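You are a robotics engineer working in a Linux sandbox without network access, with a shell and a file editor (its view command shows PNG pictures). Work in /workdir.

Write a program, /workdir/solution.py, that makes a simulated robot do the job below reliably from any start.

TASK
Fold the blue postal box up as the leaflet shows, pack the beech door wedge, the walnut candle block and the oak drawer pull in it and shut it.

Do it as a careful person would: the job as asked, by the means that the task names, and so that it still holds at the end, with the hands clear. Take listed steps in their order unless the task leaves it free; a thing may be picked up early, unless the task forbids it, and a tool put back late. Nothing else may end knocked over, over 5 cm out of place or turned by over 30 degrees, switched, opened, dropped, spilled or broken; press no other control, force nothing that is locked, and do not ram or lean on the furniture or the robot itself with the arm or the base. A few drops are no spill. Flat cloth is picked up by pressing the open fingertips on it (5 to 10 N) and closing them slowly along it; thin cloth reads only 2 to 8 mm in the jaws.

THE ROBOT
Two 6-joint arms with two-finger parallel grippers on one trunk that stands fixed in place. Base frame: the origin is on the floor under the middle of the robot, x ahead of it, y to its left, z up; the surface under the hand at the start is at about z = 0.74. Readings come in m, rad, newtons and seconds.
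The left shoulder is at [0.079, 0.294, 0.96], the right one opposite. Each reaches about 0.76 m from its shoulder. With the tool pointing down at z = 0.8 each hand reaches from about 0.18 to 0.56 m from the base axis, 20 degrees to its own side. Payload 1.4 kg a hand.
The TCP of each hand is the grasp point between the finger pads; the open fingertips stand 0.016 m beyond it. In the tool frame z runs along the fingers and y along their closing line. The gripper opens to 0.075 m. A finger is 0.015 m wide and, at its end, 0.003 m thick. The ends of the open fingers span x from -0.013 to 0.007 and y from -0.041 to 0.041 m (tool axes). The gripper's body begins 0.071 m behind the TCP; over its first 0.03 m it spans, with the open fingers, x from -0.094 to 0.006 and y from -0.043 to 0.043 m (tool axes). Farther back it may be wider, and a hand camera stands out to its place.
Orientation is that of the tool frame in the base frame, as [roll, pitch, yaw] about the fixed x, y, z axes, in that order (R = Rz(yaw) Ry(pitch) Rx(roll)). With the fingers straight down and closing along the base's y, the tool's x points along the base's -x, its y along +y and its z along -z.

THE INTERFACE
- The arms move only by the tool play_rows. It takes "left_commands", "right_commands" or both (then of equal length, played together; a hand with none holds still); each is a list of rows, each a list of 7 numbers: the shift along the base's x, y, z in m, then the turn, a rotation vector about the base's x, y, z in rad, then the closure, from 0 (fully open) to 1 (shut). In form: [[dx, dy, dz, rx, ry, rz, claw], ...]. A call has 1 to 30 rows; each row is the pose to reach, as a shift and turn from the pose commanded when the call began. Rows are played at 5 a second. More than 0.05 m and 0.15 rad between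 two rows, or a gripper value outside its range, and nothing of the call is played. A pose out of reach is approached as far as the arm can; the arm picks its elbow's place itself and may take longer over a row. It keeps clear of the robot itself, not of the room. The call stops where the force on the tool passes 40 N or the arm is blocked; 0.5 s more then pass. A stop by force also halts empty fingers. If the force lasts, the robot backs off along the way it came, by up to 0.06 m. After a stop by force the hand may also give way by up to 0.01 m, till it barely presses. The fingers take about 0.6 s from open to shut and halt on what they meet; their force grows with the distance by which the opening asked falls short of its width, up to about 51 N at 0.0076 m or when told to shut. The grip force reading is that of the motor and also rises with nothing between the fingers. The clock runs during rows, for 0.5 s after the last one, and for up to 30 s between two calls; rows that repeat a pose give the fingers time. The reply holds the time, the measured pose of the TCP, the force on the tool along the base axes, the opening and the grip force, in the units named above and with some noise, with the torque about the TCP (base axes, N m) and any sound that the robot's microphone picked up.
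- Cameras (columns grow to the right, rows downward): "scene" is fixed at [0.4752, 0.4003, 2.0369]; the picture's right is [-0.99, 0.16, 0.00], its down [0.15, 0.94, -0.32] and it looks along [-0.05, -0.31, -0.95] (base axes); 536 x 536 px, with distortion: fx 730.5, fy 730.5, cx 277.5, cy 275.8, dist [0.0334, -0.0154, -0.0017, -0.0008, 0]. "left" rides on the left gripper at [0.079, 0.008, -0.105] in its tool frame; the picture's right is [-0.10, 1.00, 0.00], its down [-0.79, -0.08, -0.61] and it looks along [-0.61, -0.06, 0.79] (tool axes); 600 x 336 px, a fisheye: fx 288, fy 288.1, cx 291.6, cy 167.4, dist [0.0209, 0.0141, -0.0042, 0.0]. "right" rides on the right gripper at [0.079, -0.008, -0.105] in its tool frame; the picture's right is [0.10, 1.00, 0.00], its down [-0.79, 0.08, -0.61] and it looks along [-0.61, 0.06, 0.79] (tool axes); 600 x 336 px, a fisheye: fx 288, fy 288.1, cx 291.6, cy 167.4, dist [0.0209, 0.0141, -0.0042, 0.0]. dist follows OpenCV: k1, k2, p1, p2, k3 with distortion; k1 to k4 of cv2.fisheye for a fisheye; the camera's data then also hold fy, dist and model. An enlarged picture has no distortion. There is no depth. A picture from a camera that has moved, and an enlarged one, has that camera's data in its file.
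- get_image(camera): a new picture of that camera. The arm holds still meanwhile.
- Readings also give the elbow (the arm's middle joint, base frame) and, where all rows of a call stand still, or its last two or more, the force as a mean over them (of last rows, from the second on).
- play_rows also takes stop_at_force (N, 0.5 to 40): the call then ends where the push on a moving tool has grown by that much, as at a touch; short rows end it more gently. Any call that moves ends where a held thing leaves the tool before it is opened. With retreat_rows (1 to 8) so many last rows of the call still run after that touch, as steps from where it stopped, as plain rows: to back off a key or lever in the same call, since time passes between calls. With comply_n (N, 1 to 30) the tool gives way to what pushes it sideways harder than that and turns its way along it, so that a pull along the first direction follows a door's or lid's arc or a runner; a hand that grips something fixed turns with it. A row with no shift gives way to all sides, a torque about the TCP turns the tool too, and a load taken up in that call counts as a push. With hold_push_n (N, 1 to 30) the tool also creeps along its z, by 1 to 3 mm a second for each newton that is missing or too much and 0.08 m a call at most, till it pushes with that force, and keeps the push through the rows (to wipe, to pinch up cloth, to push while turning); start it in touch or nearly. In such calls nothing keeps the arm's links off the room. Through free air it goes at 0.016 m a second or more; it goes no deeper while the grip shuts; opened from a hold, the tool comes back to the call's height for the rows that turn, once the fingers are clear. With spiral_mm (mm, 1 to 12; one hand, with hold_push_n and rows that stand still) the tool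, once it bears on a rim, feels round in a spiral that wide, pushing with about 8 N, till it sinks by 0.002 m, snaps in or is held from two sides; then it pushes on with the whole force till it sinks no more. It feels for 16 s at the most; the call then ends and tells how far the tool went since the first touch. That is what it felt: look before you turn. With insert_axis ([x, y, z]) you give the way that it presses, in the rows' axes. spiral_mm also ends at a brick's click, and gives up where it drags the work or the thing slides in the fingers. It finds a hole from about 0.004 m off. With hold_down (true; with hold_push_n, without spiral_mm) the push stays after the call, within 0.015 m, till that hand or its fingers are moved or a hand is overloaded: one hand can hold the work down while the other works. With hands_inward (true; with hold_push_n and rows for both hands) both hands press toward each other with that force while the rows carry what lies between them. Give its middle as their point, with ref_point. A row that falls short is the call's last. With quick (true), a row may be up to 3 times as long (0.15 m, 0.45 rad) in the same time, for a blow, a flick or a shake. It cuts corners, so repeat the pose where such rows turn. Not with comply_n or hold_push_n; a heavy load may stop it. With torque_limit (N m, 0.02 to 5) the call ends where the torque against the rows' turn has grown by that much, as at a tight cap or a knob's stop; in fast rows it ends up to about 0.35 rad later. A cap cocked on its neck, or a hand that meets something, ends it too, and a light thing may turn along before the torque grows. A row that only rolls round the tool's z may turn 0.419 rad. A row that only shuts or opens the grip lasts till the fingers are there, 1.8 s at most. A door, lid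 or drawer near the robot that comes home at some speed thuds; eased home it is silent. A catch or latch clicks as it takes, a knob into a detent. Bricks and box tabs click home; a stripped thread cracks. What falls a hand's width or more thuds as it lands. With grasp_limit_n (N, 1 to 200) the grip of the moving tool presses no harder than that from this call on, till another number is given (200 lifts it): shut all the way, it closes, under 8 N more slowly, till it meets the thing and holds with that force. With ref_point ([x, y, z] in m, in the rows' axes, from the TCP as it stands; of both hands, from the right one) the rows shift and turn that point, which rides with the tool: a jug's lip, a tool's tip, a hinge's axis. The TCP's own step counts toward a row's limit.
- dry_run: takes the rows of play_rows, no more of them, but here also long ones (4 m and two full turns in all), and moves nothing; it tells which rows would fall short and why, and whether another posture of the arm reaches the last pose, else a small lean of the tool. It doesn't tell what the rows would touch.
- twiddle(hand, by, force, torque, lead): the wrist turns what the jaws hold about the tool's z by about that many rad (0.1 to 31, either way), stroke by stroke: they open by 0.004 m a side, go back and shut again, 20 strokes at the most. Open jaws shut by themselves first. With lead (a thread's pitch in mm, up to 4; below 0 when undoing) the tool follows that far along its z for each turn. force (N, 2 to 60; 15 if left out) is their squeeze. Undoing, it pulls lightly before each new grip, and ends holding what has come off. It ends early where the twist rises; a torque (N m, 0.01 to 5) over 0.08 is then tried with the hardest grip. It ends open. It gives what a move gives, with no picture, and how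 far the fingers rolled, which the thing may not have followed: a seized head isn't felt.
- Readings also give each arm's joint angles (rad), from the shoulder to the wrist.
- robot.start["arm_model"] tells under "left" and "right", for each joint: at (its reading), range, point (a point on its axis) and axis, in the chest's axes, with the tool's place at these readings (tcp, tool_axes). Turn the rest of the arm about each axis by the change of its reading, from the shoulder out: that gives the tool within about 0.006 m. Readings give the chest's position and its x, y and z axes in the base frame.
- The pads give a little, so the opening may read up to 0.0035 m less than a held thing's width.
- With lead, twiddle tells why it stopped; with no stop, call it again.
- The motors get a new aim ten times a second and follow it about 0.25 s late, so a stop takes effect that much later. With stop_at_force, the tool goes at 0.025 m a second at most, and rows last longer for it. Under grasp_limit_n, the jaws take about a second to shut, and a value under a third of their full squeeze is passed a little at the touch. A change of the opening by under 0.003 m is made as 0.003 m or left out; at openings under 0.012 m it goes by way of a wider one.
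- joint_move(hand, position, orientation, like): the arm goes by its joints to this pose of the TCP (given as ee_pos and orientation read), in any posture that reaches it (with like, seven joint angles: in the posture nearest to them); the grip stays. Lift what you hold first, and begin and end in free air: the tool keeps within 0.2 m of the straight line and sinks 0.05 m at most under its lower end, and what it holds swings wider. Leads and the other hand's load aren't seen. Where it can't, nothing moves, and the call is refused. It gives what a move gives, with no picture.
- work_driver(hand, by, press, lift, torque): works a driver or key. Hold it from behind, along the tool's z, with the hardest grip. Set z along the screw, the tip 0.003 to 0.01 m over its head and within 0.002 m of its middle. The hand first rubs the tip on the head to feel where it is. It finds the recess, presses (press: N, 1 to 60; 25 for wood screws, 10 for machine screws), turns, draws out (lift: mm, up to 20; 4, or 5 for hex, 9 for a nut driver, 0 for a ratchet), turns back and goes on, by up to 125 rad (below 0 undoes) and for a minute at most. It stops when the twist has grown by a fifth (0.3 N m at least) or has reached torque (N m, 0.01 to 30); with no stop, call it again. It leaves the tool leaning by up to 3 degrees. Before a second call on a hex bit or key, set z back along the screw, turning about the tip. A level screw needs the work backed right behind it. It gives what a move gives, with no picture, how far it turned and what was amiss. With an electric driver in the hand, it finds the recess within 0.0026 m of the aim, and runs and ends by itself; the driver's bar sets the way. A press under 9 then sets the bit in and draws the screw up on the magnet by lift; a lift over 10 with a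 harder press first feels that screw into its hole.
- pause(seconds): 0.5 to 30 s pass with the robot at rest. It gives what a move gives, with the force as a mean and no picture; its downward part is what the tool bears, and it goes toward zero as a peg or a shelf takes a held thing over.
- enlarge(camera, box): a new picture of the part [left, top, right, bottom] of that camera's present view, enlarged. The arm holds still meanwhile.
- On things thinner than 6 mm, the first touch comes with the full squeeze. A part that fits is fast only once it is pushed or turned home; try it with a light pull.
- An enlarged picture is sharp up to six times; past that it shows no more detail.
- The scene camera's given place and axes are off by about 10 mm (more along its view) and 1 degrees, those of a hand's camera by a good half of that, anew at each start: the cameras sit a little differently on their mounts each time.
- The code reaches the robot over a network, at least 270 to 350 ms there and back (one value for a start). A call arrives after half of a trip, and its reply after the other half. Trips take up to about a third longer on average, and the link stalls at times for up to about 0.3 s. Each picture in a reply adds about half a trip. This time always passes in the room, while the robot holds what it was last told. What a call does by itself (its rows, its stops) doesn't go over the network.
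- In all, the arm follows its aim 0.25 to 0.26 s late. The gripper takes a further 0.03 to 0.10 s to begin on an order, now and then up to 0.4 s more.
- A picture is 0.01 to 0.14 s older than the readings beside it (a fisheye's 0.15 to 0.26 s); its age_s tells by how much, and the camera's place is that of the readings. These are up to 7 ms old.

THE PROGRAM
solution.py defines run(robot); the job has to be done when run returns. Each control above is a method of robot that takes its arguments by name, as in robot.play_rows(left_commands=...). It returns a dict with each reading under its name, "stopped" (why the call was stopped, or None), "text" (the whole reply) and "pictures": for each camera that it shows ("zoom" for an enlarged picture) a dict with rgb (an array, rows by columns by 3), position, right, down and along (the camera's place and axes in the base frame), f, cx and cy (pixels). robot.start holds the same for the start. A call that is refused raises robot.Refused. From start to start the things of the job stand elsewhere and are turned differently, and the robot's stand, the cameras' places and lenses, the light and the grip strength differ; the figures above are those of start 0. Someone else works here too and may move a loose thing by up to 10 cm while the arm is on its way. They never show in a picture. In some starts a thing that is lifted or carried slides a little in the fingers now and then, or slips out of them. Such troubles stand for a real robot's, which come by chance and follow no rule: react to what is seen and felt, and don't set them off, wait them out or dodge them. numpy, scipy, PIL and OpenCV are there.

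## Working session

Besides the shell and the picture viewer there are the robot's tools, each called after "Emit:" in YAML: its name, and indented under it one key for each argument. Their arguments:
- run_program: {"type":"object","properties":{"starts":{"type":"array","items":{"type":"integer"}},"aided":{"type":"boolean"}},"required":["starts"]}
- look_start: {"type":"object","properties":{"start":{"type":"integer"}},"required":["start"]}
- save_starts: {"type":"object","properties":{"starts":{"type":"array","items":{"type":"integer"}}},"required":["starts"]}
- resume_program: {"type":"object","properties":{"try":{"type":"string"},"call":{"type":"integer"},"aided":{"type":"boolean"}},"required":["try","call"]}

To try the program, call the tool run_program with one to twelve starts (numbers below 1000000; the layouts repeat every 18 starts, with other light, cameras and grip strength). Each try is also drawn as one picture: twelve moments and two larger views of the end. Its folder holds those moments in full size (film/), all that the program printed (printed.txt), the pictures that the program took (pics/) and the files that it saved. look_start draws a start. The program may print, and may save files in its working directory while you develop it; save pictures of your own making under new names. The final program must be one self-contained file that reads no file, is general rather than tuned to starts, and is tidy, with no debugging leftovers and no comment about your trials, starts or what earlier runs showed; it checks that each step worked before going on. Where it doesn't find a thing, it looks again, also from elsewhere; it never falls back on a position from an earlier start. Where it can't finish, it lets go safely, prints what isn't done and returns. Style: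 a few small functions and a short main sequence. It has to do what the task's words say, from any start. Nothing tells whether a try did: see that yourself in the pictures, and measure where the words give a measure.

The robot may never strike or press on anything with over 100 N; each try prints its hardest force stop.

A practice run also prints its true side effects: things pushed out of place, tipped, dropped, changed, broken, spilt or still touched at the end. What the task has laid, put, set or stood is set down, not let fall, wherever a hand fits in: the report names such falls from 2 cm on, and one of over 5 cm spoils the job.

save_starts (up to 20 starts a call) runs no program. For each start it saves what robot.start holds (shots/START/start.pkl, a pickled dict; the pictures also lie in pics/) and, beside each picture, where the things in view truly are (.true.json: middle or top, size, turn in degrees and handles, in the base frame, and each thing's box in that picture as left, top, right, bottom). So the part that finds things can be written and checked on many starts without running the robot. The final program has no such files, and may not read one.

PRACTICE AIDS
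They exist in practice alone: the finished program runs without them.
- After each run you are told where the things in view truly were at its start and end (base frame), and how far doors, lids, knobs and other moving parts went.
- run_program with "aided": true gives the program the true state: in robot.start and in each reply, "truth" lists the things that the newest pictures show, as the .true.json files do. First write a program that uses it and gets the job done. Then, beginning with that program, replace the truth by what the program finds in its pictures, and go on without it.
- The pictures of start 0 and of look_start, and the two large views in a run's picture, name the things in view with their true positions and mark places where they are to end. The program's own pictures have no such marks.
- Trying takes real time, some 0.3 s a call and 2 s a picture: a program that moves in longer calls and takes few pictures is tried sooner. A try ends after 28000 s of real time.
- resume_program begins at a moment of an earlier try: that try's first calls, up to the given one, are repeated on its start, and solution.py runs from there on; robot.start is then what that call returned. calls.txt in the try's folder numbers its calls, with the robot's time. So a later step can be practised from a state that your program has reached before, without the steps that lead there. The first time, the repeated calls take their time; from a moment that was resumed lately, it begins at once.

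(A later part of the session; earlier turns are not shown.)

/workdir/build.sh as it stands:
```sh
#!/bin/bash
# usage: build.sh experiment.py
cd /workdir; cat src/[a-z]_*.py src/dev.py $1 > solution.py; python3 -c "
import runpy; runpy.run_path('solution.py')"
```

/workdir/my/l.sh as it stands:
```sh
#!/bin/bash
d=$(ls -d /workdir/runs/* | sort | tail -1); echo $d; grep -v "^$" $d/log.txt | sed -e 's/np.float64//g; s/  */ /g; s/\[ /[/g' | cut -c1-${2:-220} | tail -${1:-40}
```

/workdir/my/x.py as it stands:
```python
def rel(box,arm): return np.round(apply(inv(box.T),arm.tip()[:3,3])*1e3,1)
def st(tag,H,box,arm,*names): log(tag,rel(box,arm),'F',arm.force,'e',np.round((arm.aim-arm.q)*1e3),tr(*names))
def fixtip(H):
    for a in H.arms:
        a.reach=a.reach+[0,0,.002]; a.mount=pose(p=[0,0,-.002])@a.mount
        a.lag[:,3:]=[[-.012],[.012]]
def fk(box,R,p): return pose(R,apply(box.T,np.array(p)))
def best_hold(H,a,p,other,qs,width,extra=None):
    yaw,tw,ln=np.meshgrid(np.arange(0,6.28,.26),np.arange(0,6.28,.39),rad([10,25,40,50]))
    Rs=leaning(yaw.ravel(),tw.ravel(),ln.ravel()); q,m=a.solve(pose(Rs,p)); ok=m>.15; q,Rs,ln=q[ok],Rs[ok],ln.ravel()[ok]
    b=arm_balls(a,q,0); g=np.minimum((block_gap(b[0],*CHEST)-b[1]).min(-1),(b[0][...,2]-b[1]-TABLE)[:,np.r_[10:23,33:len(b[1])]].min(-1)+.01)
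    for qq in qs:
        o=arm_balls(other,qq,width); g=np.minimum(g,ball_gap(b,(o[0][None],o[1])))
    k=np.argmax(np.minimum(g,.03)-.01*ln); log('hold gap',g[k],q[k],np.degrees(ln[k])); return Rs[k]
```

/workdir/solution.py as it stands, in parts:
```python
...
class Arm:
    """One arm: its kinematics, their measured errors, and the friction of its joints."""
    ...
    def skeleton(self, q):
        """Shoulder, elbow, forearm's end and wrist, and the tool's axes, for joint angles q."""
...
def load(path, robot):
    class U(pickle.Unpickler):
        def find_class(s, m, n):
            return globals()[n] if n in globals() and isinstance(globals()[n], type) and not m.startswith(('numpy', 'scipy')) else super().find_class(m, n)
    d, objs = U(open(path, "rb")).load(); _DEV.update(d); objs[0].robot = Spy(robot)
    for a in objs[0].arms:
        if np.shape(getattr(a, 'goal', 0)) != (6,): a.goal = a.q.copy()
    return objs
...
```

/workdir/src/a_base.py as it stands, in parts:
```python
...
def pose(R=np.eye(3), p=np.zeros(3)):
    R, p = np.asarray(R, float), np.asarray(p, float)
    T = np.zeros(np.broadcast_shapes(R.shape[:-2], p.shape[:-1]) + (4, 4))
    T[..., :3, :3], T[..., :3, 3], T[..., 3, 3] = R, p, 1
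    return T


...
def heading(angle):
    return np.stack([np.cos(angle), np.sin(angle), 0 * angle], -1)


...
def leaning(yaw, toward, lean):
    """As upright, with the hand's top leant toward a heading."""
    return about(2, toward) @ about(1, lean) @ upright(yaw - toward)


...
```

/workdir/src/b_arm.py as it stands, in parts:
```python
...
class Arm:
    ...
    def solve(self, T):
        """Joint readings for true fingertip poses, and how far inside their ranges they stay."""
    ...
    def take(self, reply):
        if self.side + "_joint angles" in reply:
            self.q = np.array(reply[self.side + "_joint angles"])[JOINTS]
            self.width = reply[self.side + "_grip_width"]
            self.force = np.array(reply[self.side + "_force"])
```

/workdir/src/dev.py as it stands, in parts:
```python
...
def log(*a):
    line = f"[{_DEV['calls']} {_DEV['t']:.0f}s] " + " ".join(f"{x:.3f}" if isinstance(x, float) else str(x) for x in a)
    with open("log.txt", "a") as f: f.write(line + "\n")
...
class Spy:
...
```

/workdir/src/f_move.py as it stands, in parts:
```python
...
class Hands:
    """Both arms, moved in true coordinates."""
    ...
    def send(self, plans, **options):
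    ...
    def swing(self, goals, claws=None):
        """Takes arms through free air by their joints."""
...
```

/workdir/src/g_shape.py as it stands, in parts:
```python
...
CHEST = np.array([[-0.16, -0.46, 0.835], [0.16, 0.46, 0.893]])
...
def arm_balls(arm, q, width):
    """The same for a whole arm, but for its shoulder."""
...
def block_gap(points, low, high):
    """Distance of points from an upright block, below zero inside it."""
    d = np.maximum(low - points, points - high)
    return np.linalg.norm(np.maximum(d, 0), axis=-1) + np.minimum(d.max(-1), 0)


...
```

View /workdir/my/top0.png

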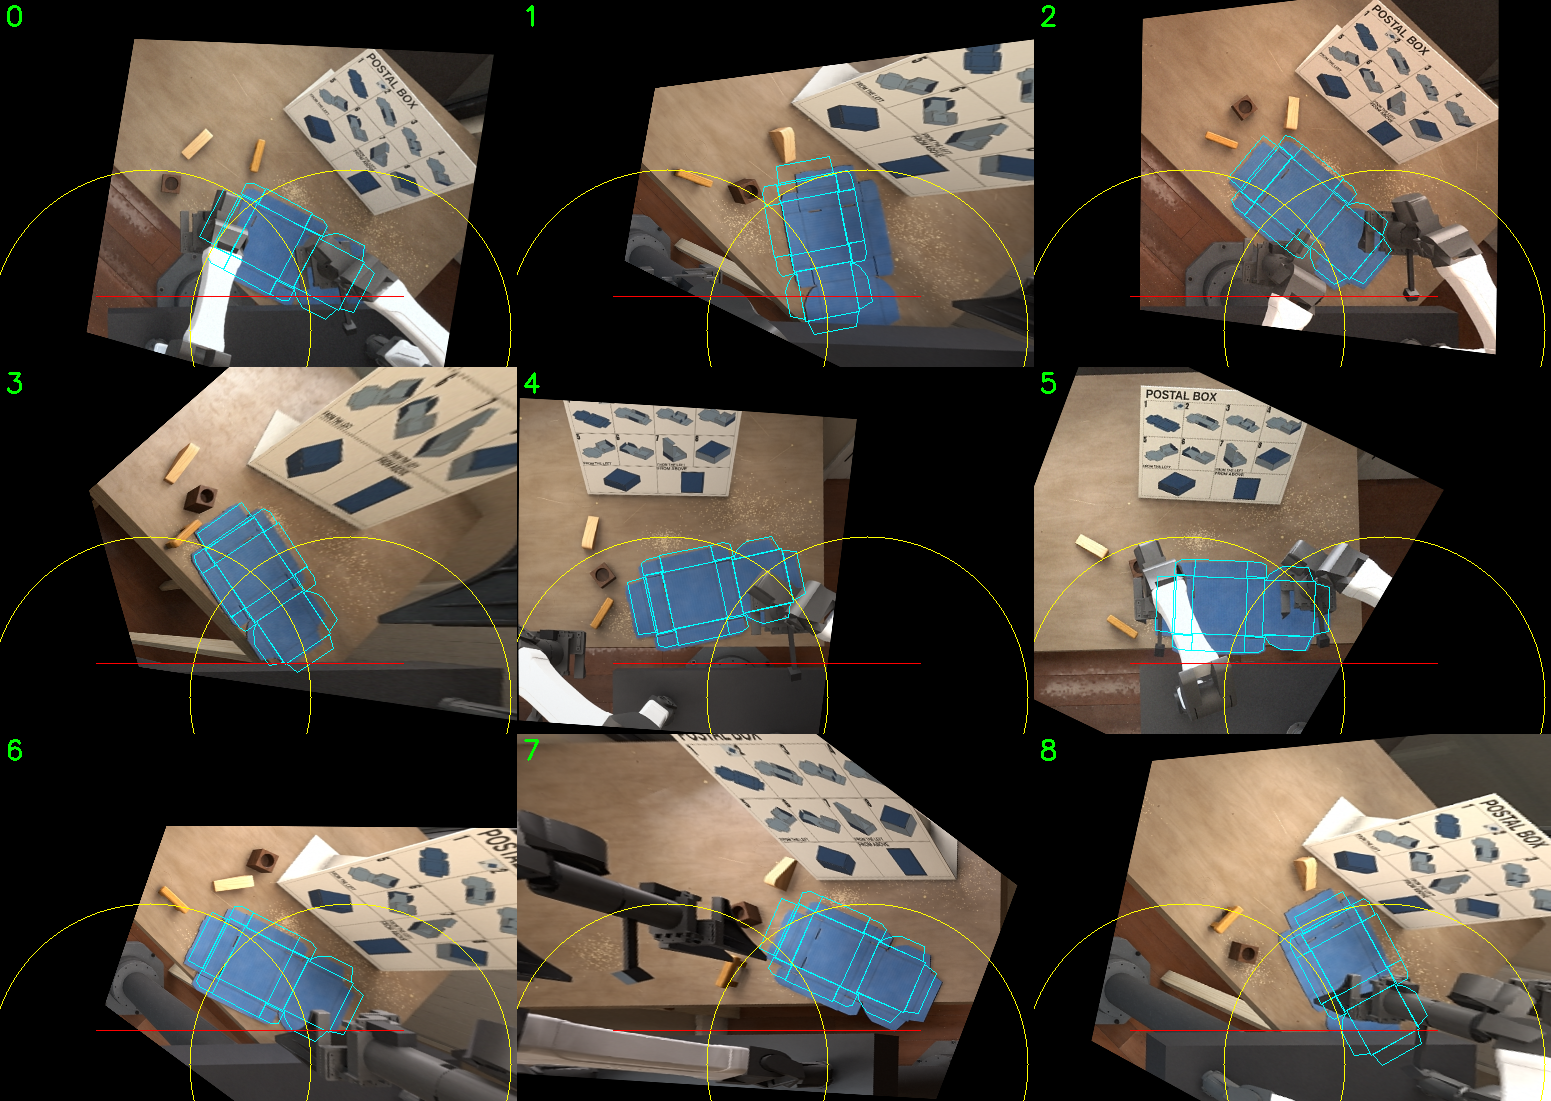

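View /workdir/my/top1.png

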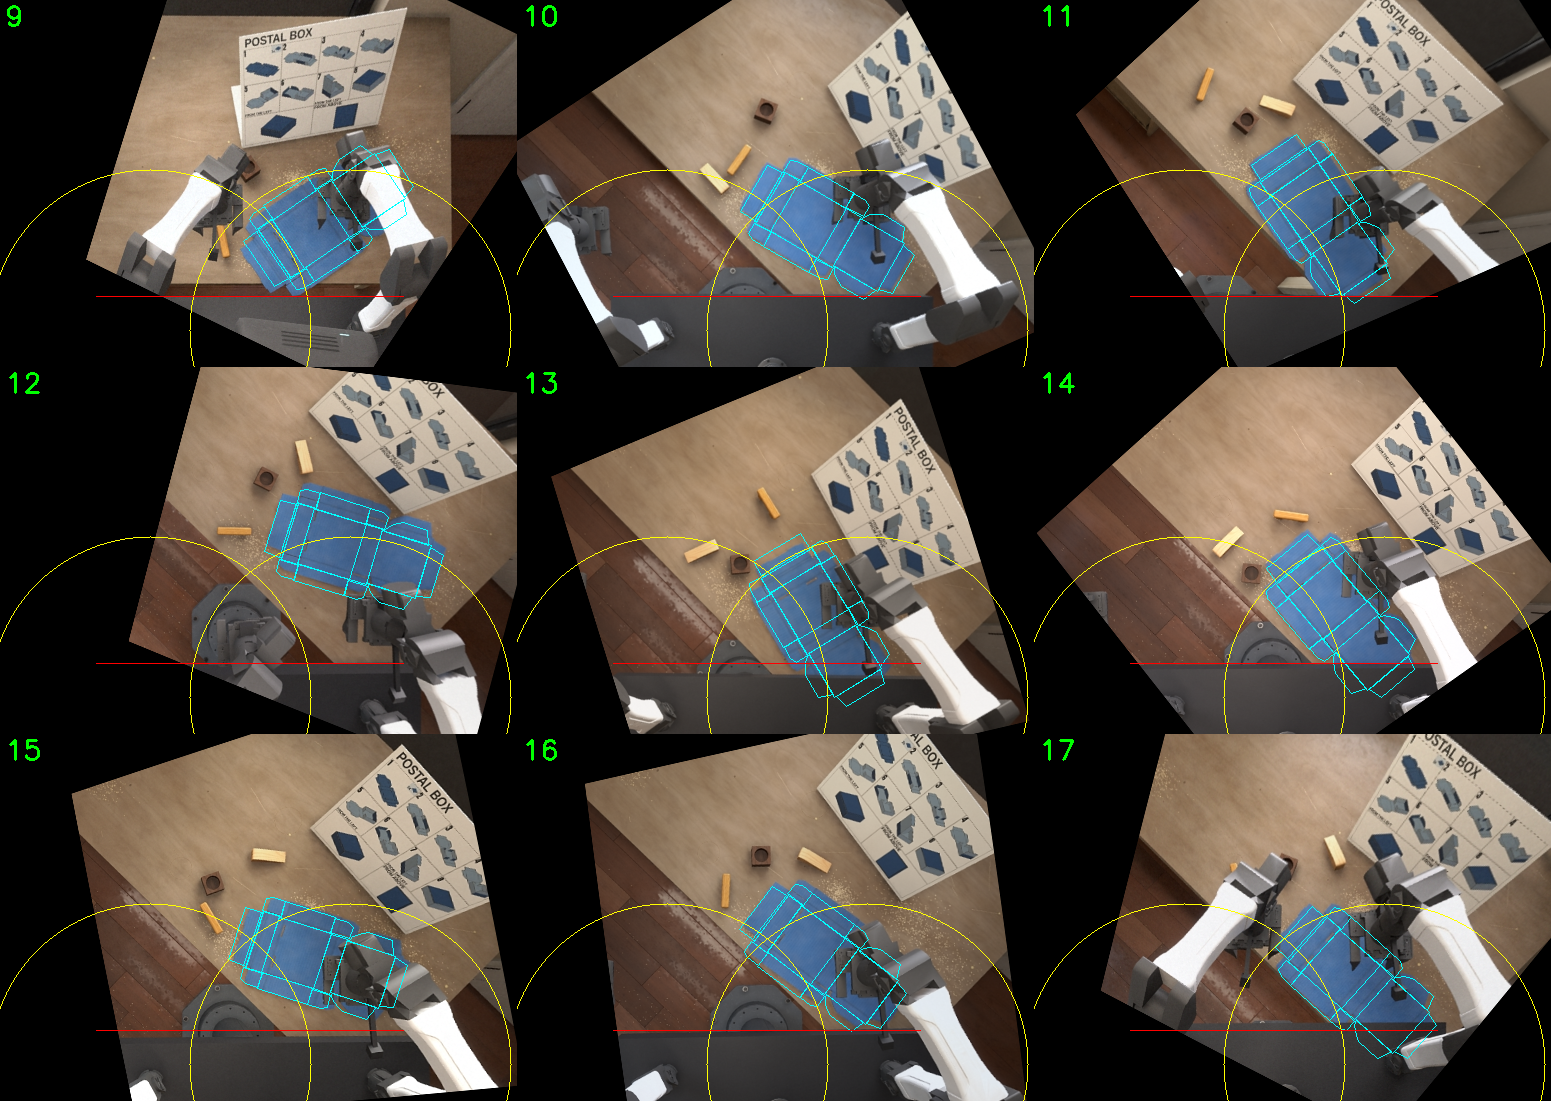

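```bash
cd /workdir
cat > my/e6.py <<'E'
def main(robot):
    H=Hands(Spy(robot)); rng=np.random.default_rng(int(robot.start['left_ee_pos'][0]*1e4)); D=[]
    def step(dq,n,kind):
        plans={a:np.c_[a.aim+np.outer(np.r_[np.arange(1,n+1)/n,1],dq[a]),np.ones(n+1)] for a in H.arms}
        q0={a:a.q.copy() for a in H.arms}; H.send(plans)
        for a in H.arms: D.append((a.side,kind,q0[a],a.aim.copy(),a.q.copy(),dq[a],a.force))
    for k in range(14):
        goals={}
        for a in H.arms:
            while True:
                az=-a.sign*rng.uniform(.05,.5); r=rng.uniform(.24,.56)
                T=pose(leaning(az+np.pi+rng.uniform(-1.6,1.6),rng.uniform(0,6.28),rng.uniform(0,.8)),a.foot*[1,1,0]+r*heading(az)+[0,0,.86])
                q,m=a.solve(T); b=arm_balls(a,q,0)
                if m>.25 and (block_gap(b[0],*CHEST)-b[1]).min()>.04 and (b[0][:,1]*np.sign(a.foot[1])).min()>.1: break
            goals[a]=q
        q0={a:a.q.copy() for a in H.arms}; H.swing(goals,{a:1 for a in H.arms})
        for a in H.arms: D.append((a.side,'swing',q0[a],a.aim.copy(),a.q.copy(),a.q-q0[a],a.force))
        s={a:rng.choice([-1,1],6) for a in H.arms}
        big=np.array([.05,.09,.07,.06,.06,.06])
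        step({a:s[a]*big for a in H.arms},3,'fast')
        step({a:s[a]*.012 for a in H.arms},2,'slow')
        step({a:-s[a]*big*1.1 for a in H.arms},3,'fast')
        step({a:-s[a]*.012 for a in H.arms},2,'slow')
        q0={a:a.q.copy() for a in H.arms}; H.take(H.robot.pause(seconds=1))
        for a in H.arms: D.append((a.side,'pause',q0[a],a.aim.copy(),a.q.copy(),-s[a]*.01,a.force))
    pickle.dump(D,open('fric.pkl','wb'))
E
cat my/x.py my/e6.py > my/tmp.py; ./build.sh my/tmp.py
```

```text
(no output)
```

Emit:
run_program:
  starts: [5,22]
  aided: true

```text
start 5: the program ran to its end; ended at 173 s after 84 calls; force stops 0; side effects: none; picture: runs/020_start5/film.png
truly, at the start (base frame, m): blue postal box middle [0.333, 0.193, 0.741], turned 178.0 degrees; beech door wedge middle [0.522, 0.565, 0.754], turned 56.0 degrees; blue postal box inside top [0.333, 0.191, 0.743], turned 178.0 degrees; walnut candle block middle [0.455, 0.424, 0.754], turned -74.0 degrees; oak drawer pull middle [0.282, 0.48, 0.754], turned -125.0 degrees; blue postal box right lid wing middle [0.226, -0.017, 0.741], turned to 0.0 degrees (shut 90.0, open 0.0); blue postal box lid middle [0.327, -0.017, 0.741], turned to 0.0 degrees (shut 90.0, open 0.0); blue postal box inner wall middle [0.338, 0.357, 0.741], turned to -0.0 degrees (shut 90.0, open 0.0); blue postal box right back ear middle [0.218, 0.089, 0.741], turned to 0.0 degrees (shut 90.0, open 0.0); blue postal box back wall middle [0.33, 0.085, 0.741], turned to -0.0 degrees (shut 90.0, open 0.0); blue postal box right front ear middle [0.224, 0.303, 0.741], turned to -0.0 degrees (shut 90.0, open 0.0); blue postal box wall top middle [0.337, 0.329, 0.741], turned to -0.0 degrees (shut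 90.0, open 0.0); blue postal box front wall middle [0.336, 0.3, 0.741], turned to -0.0 degrees (shut 90.0, open 0.0); blue postal box lid flap middle [0.325, -0.114, 0.741], turned to 0.0 degrees (shut 90.0, open 0.0); blue postal box left lid wing middle [0.429, -0.023, 0.741], turned to 0.0 degrees (shut 90.0, open 0.0); blue postal box right side middle [0.221, 0.196, 0.741], turned to -0.0 degrees (shut 90.0, open 0.0)
truly, at the end (base frame, m): blue postal box middle [0.333, 0.193, 0.741], turned 178.0 degrees; beech door wedge middle [0.522, 0.565, 0.754], turned 56.0 degrees; blue postal box inside top [0.333, 0.191, 0.743], turned 178.0 degrees; walnut candle block middle [0.455, 0.424, 0.754], turned -74.0 degrees; oak drawer pull middle [0.282, 0.48, 0.754], turned -125.0 degrees; blue postal box inner wall middle [0.338, 0.357, 0.741], turned to -0.0 degrees (shut 90.0, open 0.0); blue postal box wall top middle [0.337, 0.329, 0.741], turned to -0.0 degrees (shut 90.0, open 0.0); blue postal box front wall middle [0.336, 0.3, 0.741], turned to -0.0 degrees (shut 90.0, open 0.0); blue postal box right front ear middle [0.224, 0.303, 0.741], turned to -0.0 degrees (shut 90.0, open 0.0); blue postal box left front ear middle [0.448, 0.297, 0.741], turned to -0.0 degrees (shut 90.0, open 0.0); blue postal box right side middle [0.221, 0.196, 0.741], turned to -0.0 degrees (shut 90.0, open 0.0); blue postal box left side middle [0.445, 0.189, 0.741], turned to 0.0 degrees (shut 90.0, open 0.0); blue postal box back wall middle [0.33, 0.085, 0.741], turned to -0.0 degrees (shut 90.0, open 0.0); blue postal box right back ear middle [0.218, 0.089, 0.741], turned to 0.0 degrees (shut 90.0, open 0.0); blue postal box left back ear middle [0.442, 0.083, 0.741],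 turned to 0.0 degrees (shut 90.0, open 0.0); blue postal box lid flap middle [0.325, -0.114, 0.741], turned to 0.0 degrees (shut 90.0, open 0.0)
truly, parts that move: blue postal box right lid wing turns from 90 (shut) to 0 (open) degrees: 0 at the start, 0 to 0 on the way, 0 at the end; blue postal box lid turns from 90 (shut) to 0 (open) degrees: 0 at the start, 0 to 0 on the way, 0 at the end; blue postal box inner wall turns from 90 (shut) to 0 (open) degrees: -0 at the start, -0 to -0 on the way, -0 at the end; blue postal box right back ear turns from 90 (shut) to 0 (open) degrees: 0 at the start, 0 to 0 on the way, 0 at the end; blue postal box back wall turns from 90 (shut) to 0 (open) degrees: -0 at the start, -0 to -0 on the way, -0 at the end; blue postal box right front ear turns from 90 (shut) to 0 (open) degrees: -0 at the start, -0 to -0 on the way, -0 at the end; blue postal box wall top turns from 90 (shut) to 0 (open) degrees: -0 at the start, -0 to -0 on the way, -0 at the end; blue postal box front wall turns from 90 (shut) to 0 (open) degrees: -0 at the start, -0 to -0 on the way, -0 at the end

start 22: the program ran to its end; ended at 172 s after 84 calls; force stops 0; side effects: none; picture: runs/020_start22/film.png
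truly, at the start (base frame, m): blue postal box middle [0.365, 0.216, 0.741], turned -168.0 degrees; beech door wedge middle [0.561, 0.518, 0.754], turned -9.0 degrees; blue postal box inside top [0.365, 0.215, 0.743], turned -168.0 degrees; walnut candle block middle [0.432, 0.48, 0.754], turned -143.0 degrees; oak drawer pull middle [0.32, 0.482, 0.754], turned -32.0 degrees; blue postal box right lid wing middle [0.311, -0.013, 0.741], turned to 0.0 degrees (shut 90.0, open 0.0); blue postal box right back ear middle [0.278, 0.088, 0.741], turned to 0.0 degrees (shut 90.0, open 0.0); blue postal box lid middle [0.41, 0.012, 0.741], turned to 0.0 degrees (shut 90.0, open 0.0); blue postal box back wall middle [0.388, 0.112, 0.741], turned to -0.0 degrees (shut 90.0, open 0.0); blue postal box right side middle [0.255, 0.193, 0.741], turned to -0.0 degrees (shut 90.0, open 0.0); blue postal box lid flap middle [0.43, -0.083, 0.741], turned to 0.0 degrees (shut 90.0, open 0.0); blue postal box inner wall middle [0.33, 0.377, 0.741], turned to -0.0 degrees (shut 90.0, open 0.0); blue postal box left lid wing middle [0.51, 0.031, 0.741], turned to 0.0 degrees (shut 90.0, open 0.0); blue postal box right front ear middle [0.233, 0.298, 0.741], turned to -0.0 degrees (shut 90.0, open 0.0); blue postal box left back ear middle [0.497, 0.136, 0.741], turned to 0.0 degrees (shut 90.0, open 0.0); blue postal box wall top middle [0.336, 0.349, 0.741], turned to -0.0 degrees (shut 90.0, open 0.0)
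truly, at the end (base frame, m): blue postal box middle [0.365, 0.216, 0.741], turned -168.0 degrees; beech door wedge middle [0.561, 0.518, 0.754], turned -9.0 degrees; blue postal box inside top [0.365, 0.215, 0.743], turned -168.0 degrees; walnut candle block middle [0.432, 0.48, 0.754], turned -143.0 degrees; oak drawer pull middle [0.32, 0.482, 0.754], turned -32.0 degrees; blue postal box inner wall middle [0.33, 0.377, 0.741], turned to -0.0 degrees (shut 90.0, open 0.0); blue postal box wall top middle [0.336, 0.349, 0.741], turned to -0.0 degrees (shut 90.0, open 0.0); blue postal box left front ear middle [0.452, 0.345, 0.741], turned to -0.0 degrees (shut 90.0, open 0.0); blue postal box front wall middle [0.342, 0.321, 0.741], turned to -0.0 degrees (shut 90.0, open 0.0); blue postal box right front ear middle [0.233, 0.298, 0.741], turned to -0.0 degrees (shut 90.0, open 0.0); blue postal box left side middle [0.475, 0.24, 0.741], turned to 0.0 degrees (shut 90.0, open 0.0); blue postal box right side middle [0.255, 0.193, 0.741], turned to -0.0 degrees (shut 90.0, open 0.0); blue postal box left back ear middle [0.497, 0.136, 0.741], turned to 0.0 degrees (shut 90.0, open 0.0); blue postal box back wall middle [0.388, 0.112, 0.741], turned to -0.0 degrees (shut 90.0, open 0.0); blue postal box right back ear middle [0.278, 0.088, 0.741], turned to 0.0 degrees (shut 90.0, open 0.0); box leaflet middle [0.77, 0.316, 0.873], turned -91.0 degrees
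truly, parts that move: blue postal box right lid wing turns from 90 (shut) to 0 (open) degrees: 0 at the start, 0 to 0 on the way, 0 at the end; blue postal box right back ear turns from 90 (shut) to 0 (open) degrees: 0 at the start, 0 to 0 on the way, 0 at the end; blue postal box lid turns from 90 (shut) to 0 (open) degrees: 0 at the start, 0 to 0 on the way, 0 at the end; blue postal box back wall turns from 90 (shut) to 0 (open) degrees: -0 at the start, -0 to -0 on the way, -0 at the end; blue postal box right side turns from 90 (shut) to 0 (open) degrees: -0 at the start, -0 to -0 on the way, -0 at the end; blue postal box lid flap turns from 90 (shut) to 0 (open) degrees: 0 at the start, 0 to 0 on the way, 0 at the end; blue postal box inner wall turns from 90 (shut) to 0 (open) degrees: -0 at the start, -0 to -0 on the way, -0 at the end; blue postal box left lid wing turns from 90 (shut) to 0 (open) degrees: 0 at the start, 0 to 0 on the way, 0 at the end
```

```bash
cd /workdir; ls runs | tail -3; my/l.sh
```

```text
019_start6
020_start22
020_start5
/workdir/runs/020_start5grep: /workdir/runs/020_start5/log.txt: No such file or directory
```

```bash
cd /workdir; cat > my/an10.py <<'E'
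import pickle,runpy,numpy as np
G=runpy.run_path('solution.py'); globals().update({k:v for k,v in G.items() if not k.startswith('__')})
st=pickle.load(open('shots/5/start.pkl','rb')); A={s:Arm(st,s) for s in('left','right')}
def loads(a,q):
    P,R=a.skeleton(q); com=P[...,3,:]+R[...,2]*.07
    out=heading(a.sign*q[...,0]); r=lambda p:((p-a.foot)*out).sum(-1)
    sh,el,fo,wr=[r(P[...,k,:]) for k in range(4)]; c=r(com)
    t4=1.0*(c-fo); t3=1.0*(c-el)+.45*(fo-el)+.7*(fo-el)/2; t2=t3+(1+.45+.7+.45)*(el-sh)+.8*(el-sh)/2
    t5=((com-P[...,3,:])@np.eye(3)*np.cross(Z,out)).sum(-1)*-np.cos(q[...,1:4].sum(-1))
    return np.stack([0*c,t2,t3,t4,t5,0*c],-1)*9.81
for run in ('020_start5','020_start22'):
    D=pickle.load(open(f'runs/{run}/fric.pkl','rb'))
    for side in('left','right'):
        a=A[side]; print(run,side)
        for j in range(6):
            s=''
            for kind in('swing','fast','slow'):
                d=[x for x in D if x[0]==side and x[1]==kind and (x[4][j]-x[2][j])*np.sign(x[5][j])>(.05 if kind=='swing' else .004)]
                q=np.array([x[4] for x in d]); e=np.array([x[3][j]-x[4][j] for x in d])*1e3; w=np.sign([x[5][j] for x in d]); t=loads(a,q)[:,j]
                M=np.c_[w,w*abs(t),t,1+0*t]; c=np.linalg.lstsq(M,e,rcond=None)[0]
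                s+=f' {kind} n{len(d)} {np.round(c,1)} sd {np.std(e-M@c):.1f} |'
            d=[x for x in D if x[0]==side and x[1]=='pause']
            print(j+1,s,'creep %.1f'%np.mean([(x[4][j]-x[2][j])*np.sign(x[5][j])*1e3 for x in d]),'t %.1f..%.1f'%(t.min(),t.max()))
E
python3 my/an10.py | sed 's/  */ /g'
```

```text
020_start5 left
1 swing n14 [ 8.2 0. 0. -0.2] sd 1.2 | fast n28 [ 7. 0. 0. -0.5] sd 2.5 | slow n28 [ 8.4 0. 0. -0.3] sd 1.4 | creep 0.6 t 0.0..0.0
2 swing n13 [ 5.9 2.4 -0. -1.4] sd 2.1 | fast n28 [ 7.4 1.7 -0.5 2.5] sd 2.8 | slow n23 [ 3.9 2.6 -0.3 -0.8] sd 2.1 | creep 0.3 t 3.3..9.9
3 swing n12 [ -2.5 4.5 2.1 -14.5] sd 3.2 | fast n28 [-1.9 3.7 -3.4 10.9] sd 3.4 | slow n27 [ 4.1 2.4 0.6 -5.7] sd 4.2 | creep 0.9 t 3.1..4.8
4 swing n12 [10.4 10.8 -2.3 1.3] sd 2.7 | fast n28 [13. 3. 0.3 0.6] sd 2.6 | slow n27 [12.6 4. -0.6 0.3] sd 3.0 | creep 0.6 t -0.7..0.6
5 swing n12 [ 13.4 41.1 -21.6 -0.7] sd 1.5 | fast n28 [14.3 9.4 9.2 -0.3] sd 2.6 | slow n28 [12.3 17.3 6.7 -0.8] sd 2.1 | creep 0.7 t -0.3..0.4
6 swing n14 [13.7 0. 0. -0.7] sd 2.5 | fast n28 [11.6 0. 0. -1.2] sd 2.6 | slow n28 [12.1 0. 0. -0.3] sd 2.3 | creep 0.9 t 0.0..0.0
020_start5 right
1 swing n12 [7.7 0. 0. 0. ] sd 1.4 | fast n28 [ 6. 0. 0. -0.] sd 2.3 | slow n28 [ 7.2 0. 0. -0.2] sd 2.0 | creep 0.4 t 0.0..0.0
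2 swing n13 [ 9. 1.9 -0.4 1.8] sd 2.1 | fast n28 [ 8.2 1.6 -0.6 2.9] sd 3.1 | slow n25 [ 8.4 2.1 -0.8 3.1] sd 2.3 | creep 0.7 t 1.6..10.1
3 swing n13 [ 6.9 2. 3.6 -17.9] sd 3.9 | fast n28 [ 4.2 2.5 -3.1 10.5] sd 4.4 | slow n27 [ 5.8 2.3 -3.4 12.1] sd 2.7 | creep 1.1 t 3.6..5.2
4 swing n13 [10.6 4.4 -6.2 -0.4] sd 3.6 | fast n28 [11.4 1.3 0.2 -1.5] sd 3.3 | slow n27 [11.8 3.4 0.6 -2.3] sd 2.7 | creep 0.7 t -0.2..0.8
5 swing n14 [ 8.9 15.6 -14. -0.9] sd 2.4 | fast n28 [11.8 5.9 -5.6 -1.2] sd 2.3 | slow n28 [10.3 11.6 -9.4 -1.3] sd 2.8 | creep 0.3 t -0.4..0.2
6 swing n13 [13.4 0. 0. -0.3] sd 2.0 | fast n28 [12.3 0. 0. -0.1] sd 1.9 | slow n28 [12.2 0. 0. -1.1] sd 2.3 | creep 0.5 t 0.0..0.0
020_start22 left
1 swing n14 [ 8.6 0. 0. -1.7] sd 2.9 | fast n28 [8. 0. 0. 0.9] sd 3.8 | slow n28 [9.1 0. 0. 0.2] sd 3.2 | creep 0.4 t 0.0..0.0
2 swing n13 [ 9.3 2.1 -1. 3.1] sd 2.6 | fast n28 [12.2 1.3 -0. -3.6] sd 5.2 | slow n24 [10. 2.1 -0.2 -1.7] sd 3.2 | creep 0.2 t 3.6..10.4
3 swing n12 [ 28.1 -3. 5.2 -25.2] sd 3.5 | fast n28 [ 8.8 1.3 -1.6 6.6] sd 6.1 | slow n26 [ 8.8 1.4 -0.8 1.7] sd 3.6 | creep 0.9 t 3.3..5.0
4 swing n14 [13.6 -8.4 -6.7 -0.3] sd 4.4 | fast n28 [12.9 -2. -1.8 -1.6] sd 4.3 | slow n28 [10.3 6.2 -0.2 -0.2] sd 2.9 | creep 0.8 t -0.4..1.0
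5 swing n12 [12.7 -0.6 17.7 -1. ] sd 1.6 | fast n28 [11.8 13.2 6.8 0.9] sd 3.1 | slow n28 [11.6 16.2 7.5 0.3] sd 3.2 | creep 0.1 t -0.3..0.4
6 swing n14 [12.7 0. 0. -2. ] sd 3.3 | fast n28 [14.1 0. 0. 1.1] sd 3.6 | slow n28 [13.4 0. 0. -0.5] sd 3.4 | creep 0.4 t 0.0..0.0
020_start22 right
1 swing n14 [7.9 0. 0. 0.2] sd 1.3 | fast n28 [ 7.8 0. 0. -0.4] sd 3.3 | slow n28 [8.5 0. 0. 0.3] sd 2.8 | creep 0.7 t 0.0..0.0
2 swing n11 [ 4.4 2.4 0. -3.2] sd 3.6 | fast n28 [11.1 1.2 -0.6 2.1] sd 4.0 | slow n24 [ 8.6 1.9 -0.7 -0.2] sd 3.7 | creep 0.4 t 3.1..10.5
3 swing n13 [ 11. 0.9 3.3 -16.3] sd 3.3 | fast n28 [ 30.5 -3.5 3.9 -18.7] sd 5.6 | slow n26 [12.8 0.5 -0.9 3. ] sd 4.9 | creep 0.8 t 3.5..5.0
4 swing n13 [ 7.1 6. -14.9 2. ] sd 2.5 | fast n28 [10.5 9.9 -2.5 -0. ] sd 4.0 | slow n27 [11.9 2.6 -0.3 -3.1] sd 3.6 | creep 0.3 t -0.2..1.1
5 swing n13 [ 14.7 -56.8 -71.6 -0.3] sd 1.8 | fast n28 [ 13.5 13.3 -14.2 0.3] sd 2.0 | slow n28 [ 13. 10.9 -12. -0.1] sd 2.0 | creep 0.5 t -0.2..0.3
6 swing n14 [13.4 0. 0. 1.3] sd 3.0 | fast n28 [13. 0. 0. 0.1] sd 3.9 | slow n28 [12.6 0. 0. 1. ] sd 2.8 | creep 1.0 t 0.0..0.0
```

```bash
cd /workdir; ls; ls src my; wc -l src/*.py; cat build.sh; cat src/a_base.py src/b_arm.py
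```

```text
build.sh
my
pics
runs
shots
solution.py
src
start0
my:
O6.pkl
a.png
an1.py
an10.py
an2.py
an3.py
an4.py
an5.py
an6.py
an7.py
an8.py
an9.py
b.png
blank.png
blank.py
cam.py
e2.py
e3.py
e4.py
e5.py
e6.py
exp1.py
fit.py
kin.py
l.sh
mock.py
mont0.png
mont1.png
t1.py
tab.py
tmp.py
top.py
top0.png
top1.png
x.py
z.py

src:
a_base.py
b_arm.py
c_cam.py
d_box.py
dev.py
e_see.py
f_move.py
g_shape.py
   86 src/a_base.py
  142 src/b_arm.py
   34 src/c_cam.py
   75 src/d_box.py
   57 src/dev.py
   80 src/e_see.py
  112 src/f_move.py
   49 src/g_shape.py
  635 total
#!/bin/bash
# usage: build.sh experiment.py
cd /workdir; cat src/[a-z]_*.py src/dev.py $1 > solution.py; python3 -c "
import runpy; runpy.run_path('solution.py')"
import cv2
import numpy as np
from scipy.ndimage import map_coordinates
from scipy.optimize import least_squares
from scipy.spatial.transform import Rotation

TABLE = 0.74
CARD = 0.003
TIP = 0.016                      # fingertips beyond the TCP
JAW = 0.075
X, Y, Z = np.eye(3)
rad = np.radians


class Failed(Exception):
    """A step of the job can't be done."""


# ---------------------------------------------------------------- poses

def turn(vector):
    return Rotation.from_rotvec(vector).as_matrix()


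def turn_of(R):
    return Rotation.from_matrix(R).as_rotvec()


def about(axis, angle):
    """Rotations about the x, y or z axis (0, 1, 2) by an array of angles."""
    i, j = (axis + 1) % 3, (axis + 2) % 3
    R = np.zeros(np.shape(angle) + (3, 3))
    R[..., axis, axis] = 1
    R[..., i, i] = R[..., j, j] = np.cos(angle)
    R[..., j, i] = np.sin(angle)
    R[..., i, j] = -R[..., j, i]
    return R


def pose(R=np.eye(3), p=np.zeros(3)):
    R, p = np.asarray(R, float), np.asarray(p, float)
    T = np.zeros(np.broadcast_shapes(R.shape[:-2], p.shape[:-1]) + (4, 4))
    T[..., :3, :3], T[..., :3, 3], T[..., 3, 3] = R, p, 1
    return T


def small_pose(x):
    return pose(turn(x[3:6]), x[:3])


def flat_pose(x, y, yaw):
    return pose(about(2, yaw), [x, y, TABLE])


def apply(T, points):
    return np.asarray(points) @ np.swapaxes(T[..., :3, :3], -1, -2) + T[..., None, :3, 3].reshape(
        T.shape[:-2] + ((1, 3) if T.ndim > 2 else (3,)))


def unit(v):
    return v / np.linalg.norm(v, axis=-1, keepdims=True)


def heading(angle):
    return np.stack([np.cos(angle), np.sin(angle), 0 * angle], -1)


def azimuth(v):
    return np.arctan2(v[..., 1], v[..., 0])


def wrap(angle):
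    return (angle + np.pi) % (2 * np.pi) - np.pi


def upright(yaw):
    """Fingers down, with the camera's side of the hand toward the heading yaw."""
    return about(2, yaw) @ np.diag([1.0, -1.0, -1.0])


def leaning(yaw, toward, lean):
    """As upright, with the hand's top leant toward a heading."""
    return about(2, toward) @ about(1, lean) @ upright(yaw - toward)


inv = np.linalg.inv


# ---------------------------------------------------------------- arms

JOINTS = [0, 1, 3, 4, 5, 6]
# Spread of an arm's unknowns: joint zeros, foot pose, camera pose, play and sag.
ARM_SPREAD = np.array([[.02, .03, .03, .04, .04, .04], [.007] * 3 + [.012] * 3,
                       [.005, .005, .01] + [.008] * 3, [.002] * 6, [1e-6, .01, .01, .01, .01, 1e-6]])
PLAY = -0.002
STIFFNESS = np.array([80.0, 80, 80, 10, 10, 10])    # of the joints, N m / rad


class Arm:
    """One arm: its kinematics, their measured errors, and the friction of its joints."""

    push = np.zeros(3)

    def __init__(self, start, side):
        model = start["arm_model"][side]
        point, axes = np.array(model["point"])[JOINTS], np.array(model["tool_axes"])
        self.side, self.sign = side, np.sign(model["axis"][0][2])
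        self.range = np.array(model["range"])[JOINTS]
        self.q = np.array(model["at"])[JOINTS]
        self.foot = np.r_[point[0, :2], point[1, 2]] + start["chest position"]
        wrist = point[5] + axes[2] * (axes[2] @ (point[4] - point[5]))
        self.links = np.linalg.norm([np.r_[(point[1] - point[0])[:2], 0], point[2] - point[1],
                                     point[3] - point[2], wrist - point[3]], axis=1)
        self.crook = self.q[1] + self.q[2] - np.arccos(unit(point[3] - point[2])[2])
        self.reach = axes @ (model["tcp"] - wrist) + TIP * Z
        seen = camera_pose(start["pictures"][side])
        self.mount = inv(self.read(self.q)) @ seen
        self.error = np.zeros((5, 6))
        self.aim, self.goal = self.q.copy(), self.q.copy()
        self.way = np.zeros(6)
        self.lag = np.array([[-8, -27, -14, -12, -12, -12], [8, 19, 15, 12, 12, 12]]) / 1e3
        self.claw, self.width, self.force = 0.0, JAW, np.zeros(3)

    def skeleton(self, q):
        """Shoulder, elbow, forearm's end and wrist, and the tool's axes, for joint angles q."""
        swing = about(2, self.sign * q[..., 0])
        pitch = np.cumsum(q[..., 1:4], -1)
        angles = np.concatenate([np.full_like(q[..., :1], np.pi / 2), pitch - [0, self.crook, 0]], -1)
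        bones = np.stack([np.sin(angles), 0 * angles, np.cos(angles)], -1) * self.links[:, None]
        R = (swing @ about(1, pitch[..., 2]) @ about(0, self.sign * (q[..., 4] - np.pi / 2))
             @ about(2, self.sign * q[..., 5]))
        return np.cumsum(bones, -2) @ np.swapaxes(swing, -1, -2) + self.foot, R

    def read(self, q):
        """The fingertips' pose as the motors have it."""
        points, R = self.skeleton(q)
        return pose(R, points[..., 3, :] + R @ self.reach)

    def bend(self, q, way, error):
        """How far the joints truly stand from their readings."""
        pitch = np.cumsum(q[..., 1:4], -1) - [0, self.crook, 0]
        lever = np.sin(pitch)
        load = np.stack([0 * q[..., 0], lever[..., 0] + lever[..., 1], lever[..., 1], lever[..., 2],
                         (q[..., 4] - np.pi / 2) * np.cos(pitch[..., 2]), 0 * q[..., 0]], -1)
        return error[0] + (error[3] + PLAY) * way + error[4] * load

    def footing(self, error):
        return pose(p=self.foot) @ small_pose(error[1]) @ pose(p=-self.foot)

    def tip(self, q=None, way=None, error=None):
        """The fingertips' true pose."""
        q, way = (self.q, self.way) if q is None else (q, 0 if way is None else way)
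        error = self.error if error is None else error
        return self.footing(error) @ self.read(q + self.bend(q, way, error))

    def camera(self):
        return self.tip() @ self.mount @ small_pose(self.error[2])

    def solve(self, T):
        """Joint readings for true fingertip poses, and how far inside their ranges they stay."""
        T = inv(self.footing(self.error)) @ T
        wrist = T[..., :3, 3] - T[..., :3, :3] @ self.reach - self.foot
        swing = azimuth(wrist)
        M = about(2, -swing) @ T[..., :3, :3]
        pitch = np.arctan2(M[..., 0, 2], M[..., 2, 2]) % (2 * np.pi)
        out, upper, fore, last = self.links
        r = np.hypot(wrist[..., 0], wrist[..., 1]) - out - last * np.sin(pitch)
        h = wrist[..., 2] - last * np.cos(pitch)
        cosine = (r * r + h * h - upper ** 2 - fore ** 2) / (2 * upper * fore)
        elbow = np.arccos(np.clip(cosine, -1, 1))
        shoulder = np.arctan2(r, h) - np.arctan2(fore * np.sin(elbow), upper + fore * np.cos(elbow))
        q = np.stack([self.sign * swing, shoulder, elbow + self.crook, pitch - shoulder - elbow - self.crook,
                      np.pi / 2 - self.sign * np.arcsin(np.clip(M[..., 1, 2], -1, 1)),
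                      self.sign * np.arctan2(M[..., 1, 0], M[..., 1, 1])], -1)
        q = q - self.bend(q - self.error[0], 0, self.error)
        margin = np.minimum(q - self.range[:, 0], self.range[:, 1] - q).min(-1)
        return q, np.minimum(margin, np.where(cosine < 1, elbow - 0.3, -0.3 - 5 * (cosine - 1)))

    def levers(self, q):
        """How the fingertips move with each joint."""
        nudged = self.read(q[..., None, :] + 1e-5 * np.eye(6))
        return (nudged[..., :3, 3] - self.read(q)[..., None, :3, 3]) / 1e-5

    def strain(self, q, push):
        """How far the aims must lie beyond the joints for the fingertips to push with a force."""
        return (self.levers(q) * np.asarray(push)[..., None, :]).sum(-1) / STIFFNESS

    def aims(self, path):
        """Motor aims that make the joints follow a path in spite of their friction."""
        at, aims = self.goal, []
        for q in path:
            moved = np.abs(q - at) > 0.0015
            self.way = np.where(moved, np.sign(q - at), self.way)
            at = np.where(moved, q, at)
            lag = np.where(self.way > 0, self.lag[1], np.where(self.way < 0, self.lag[0], self.lag.mean(0)))
            aims.append(q + lag - (self.error[3] + PLAY) * self.way)
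        return np.array(aims)

    def nudged(self, q):
        """Aims for a small correction of an arm that stands free."""
        short = q - (self.error[3] + PLAY) * self.way - self.q
        way = np.where(np.abs(short) > 0.0025, np.sign(short), 0)
        back = self.q + 0.5 * short + 0.85 * np.where(way > 0, self.lag[1], self.lag[0])
        aim = np.where(way == 0, self.aim, np.where(way == self.way, self.aim + 0.9 * short, back))
        self.way = np.where(way == 0, self.way, way)
        return aim

    def learn(self, moved):
        """Notes how far the joints that have just moved freely stay behind their aims."""
        behind = self.aim - self.q
        for row, way in enumerate((-1, 1)):
            fresh = moved & (self.way == way) & (behind * way > 0) & (np.abs(behind) < 0.07)
            self.lag[row, :3] += np.where(fresh, 0.35 * (behind - self.lag[row]), 0)[:3]

    def rows(self, aims, claws):
        tcp = self.read(np.vstack([self.aim, aims])) @ pose(p=-TIP * Z)
        turns = turn_of(tcp[1:, :3, :3] @ tcp[0, :3, :3].T)
        return np.c_[tcp[1:, :3, 3] - tcp[0, :3, 3], turns, claws].tolist()

    def rest(self):
        """After a stop the motors aim at where the joints are."""
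        self.aim, self.goal, self.push = self.q.copy(), self.q.copy(), np.zeros(3)

    def take(self, reply):
        if self.side + "_joint angles" in reply:
            self.q = np.array(reply[self.side + "_joint angles"])[JOINTS]
            self.width = reply[self.side + "_grip_width"]
            self.force = np.array(reply[self.side + "_force"])
```

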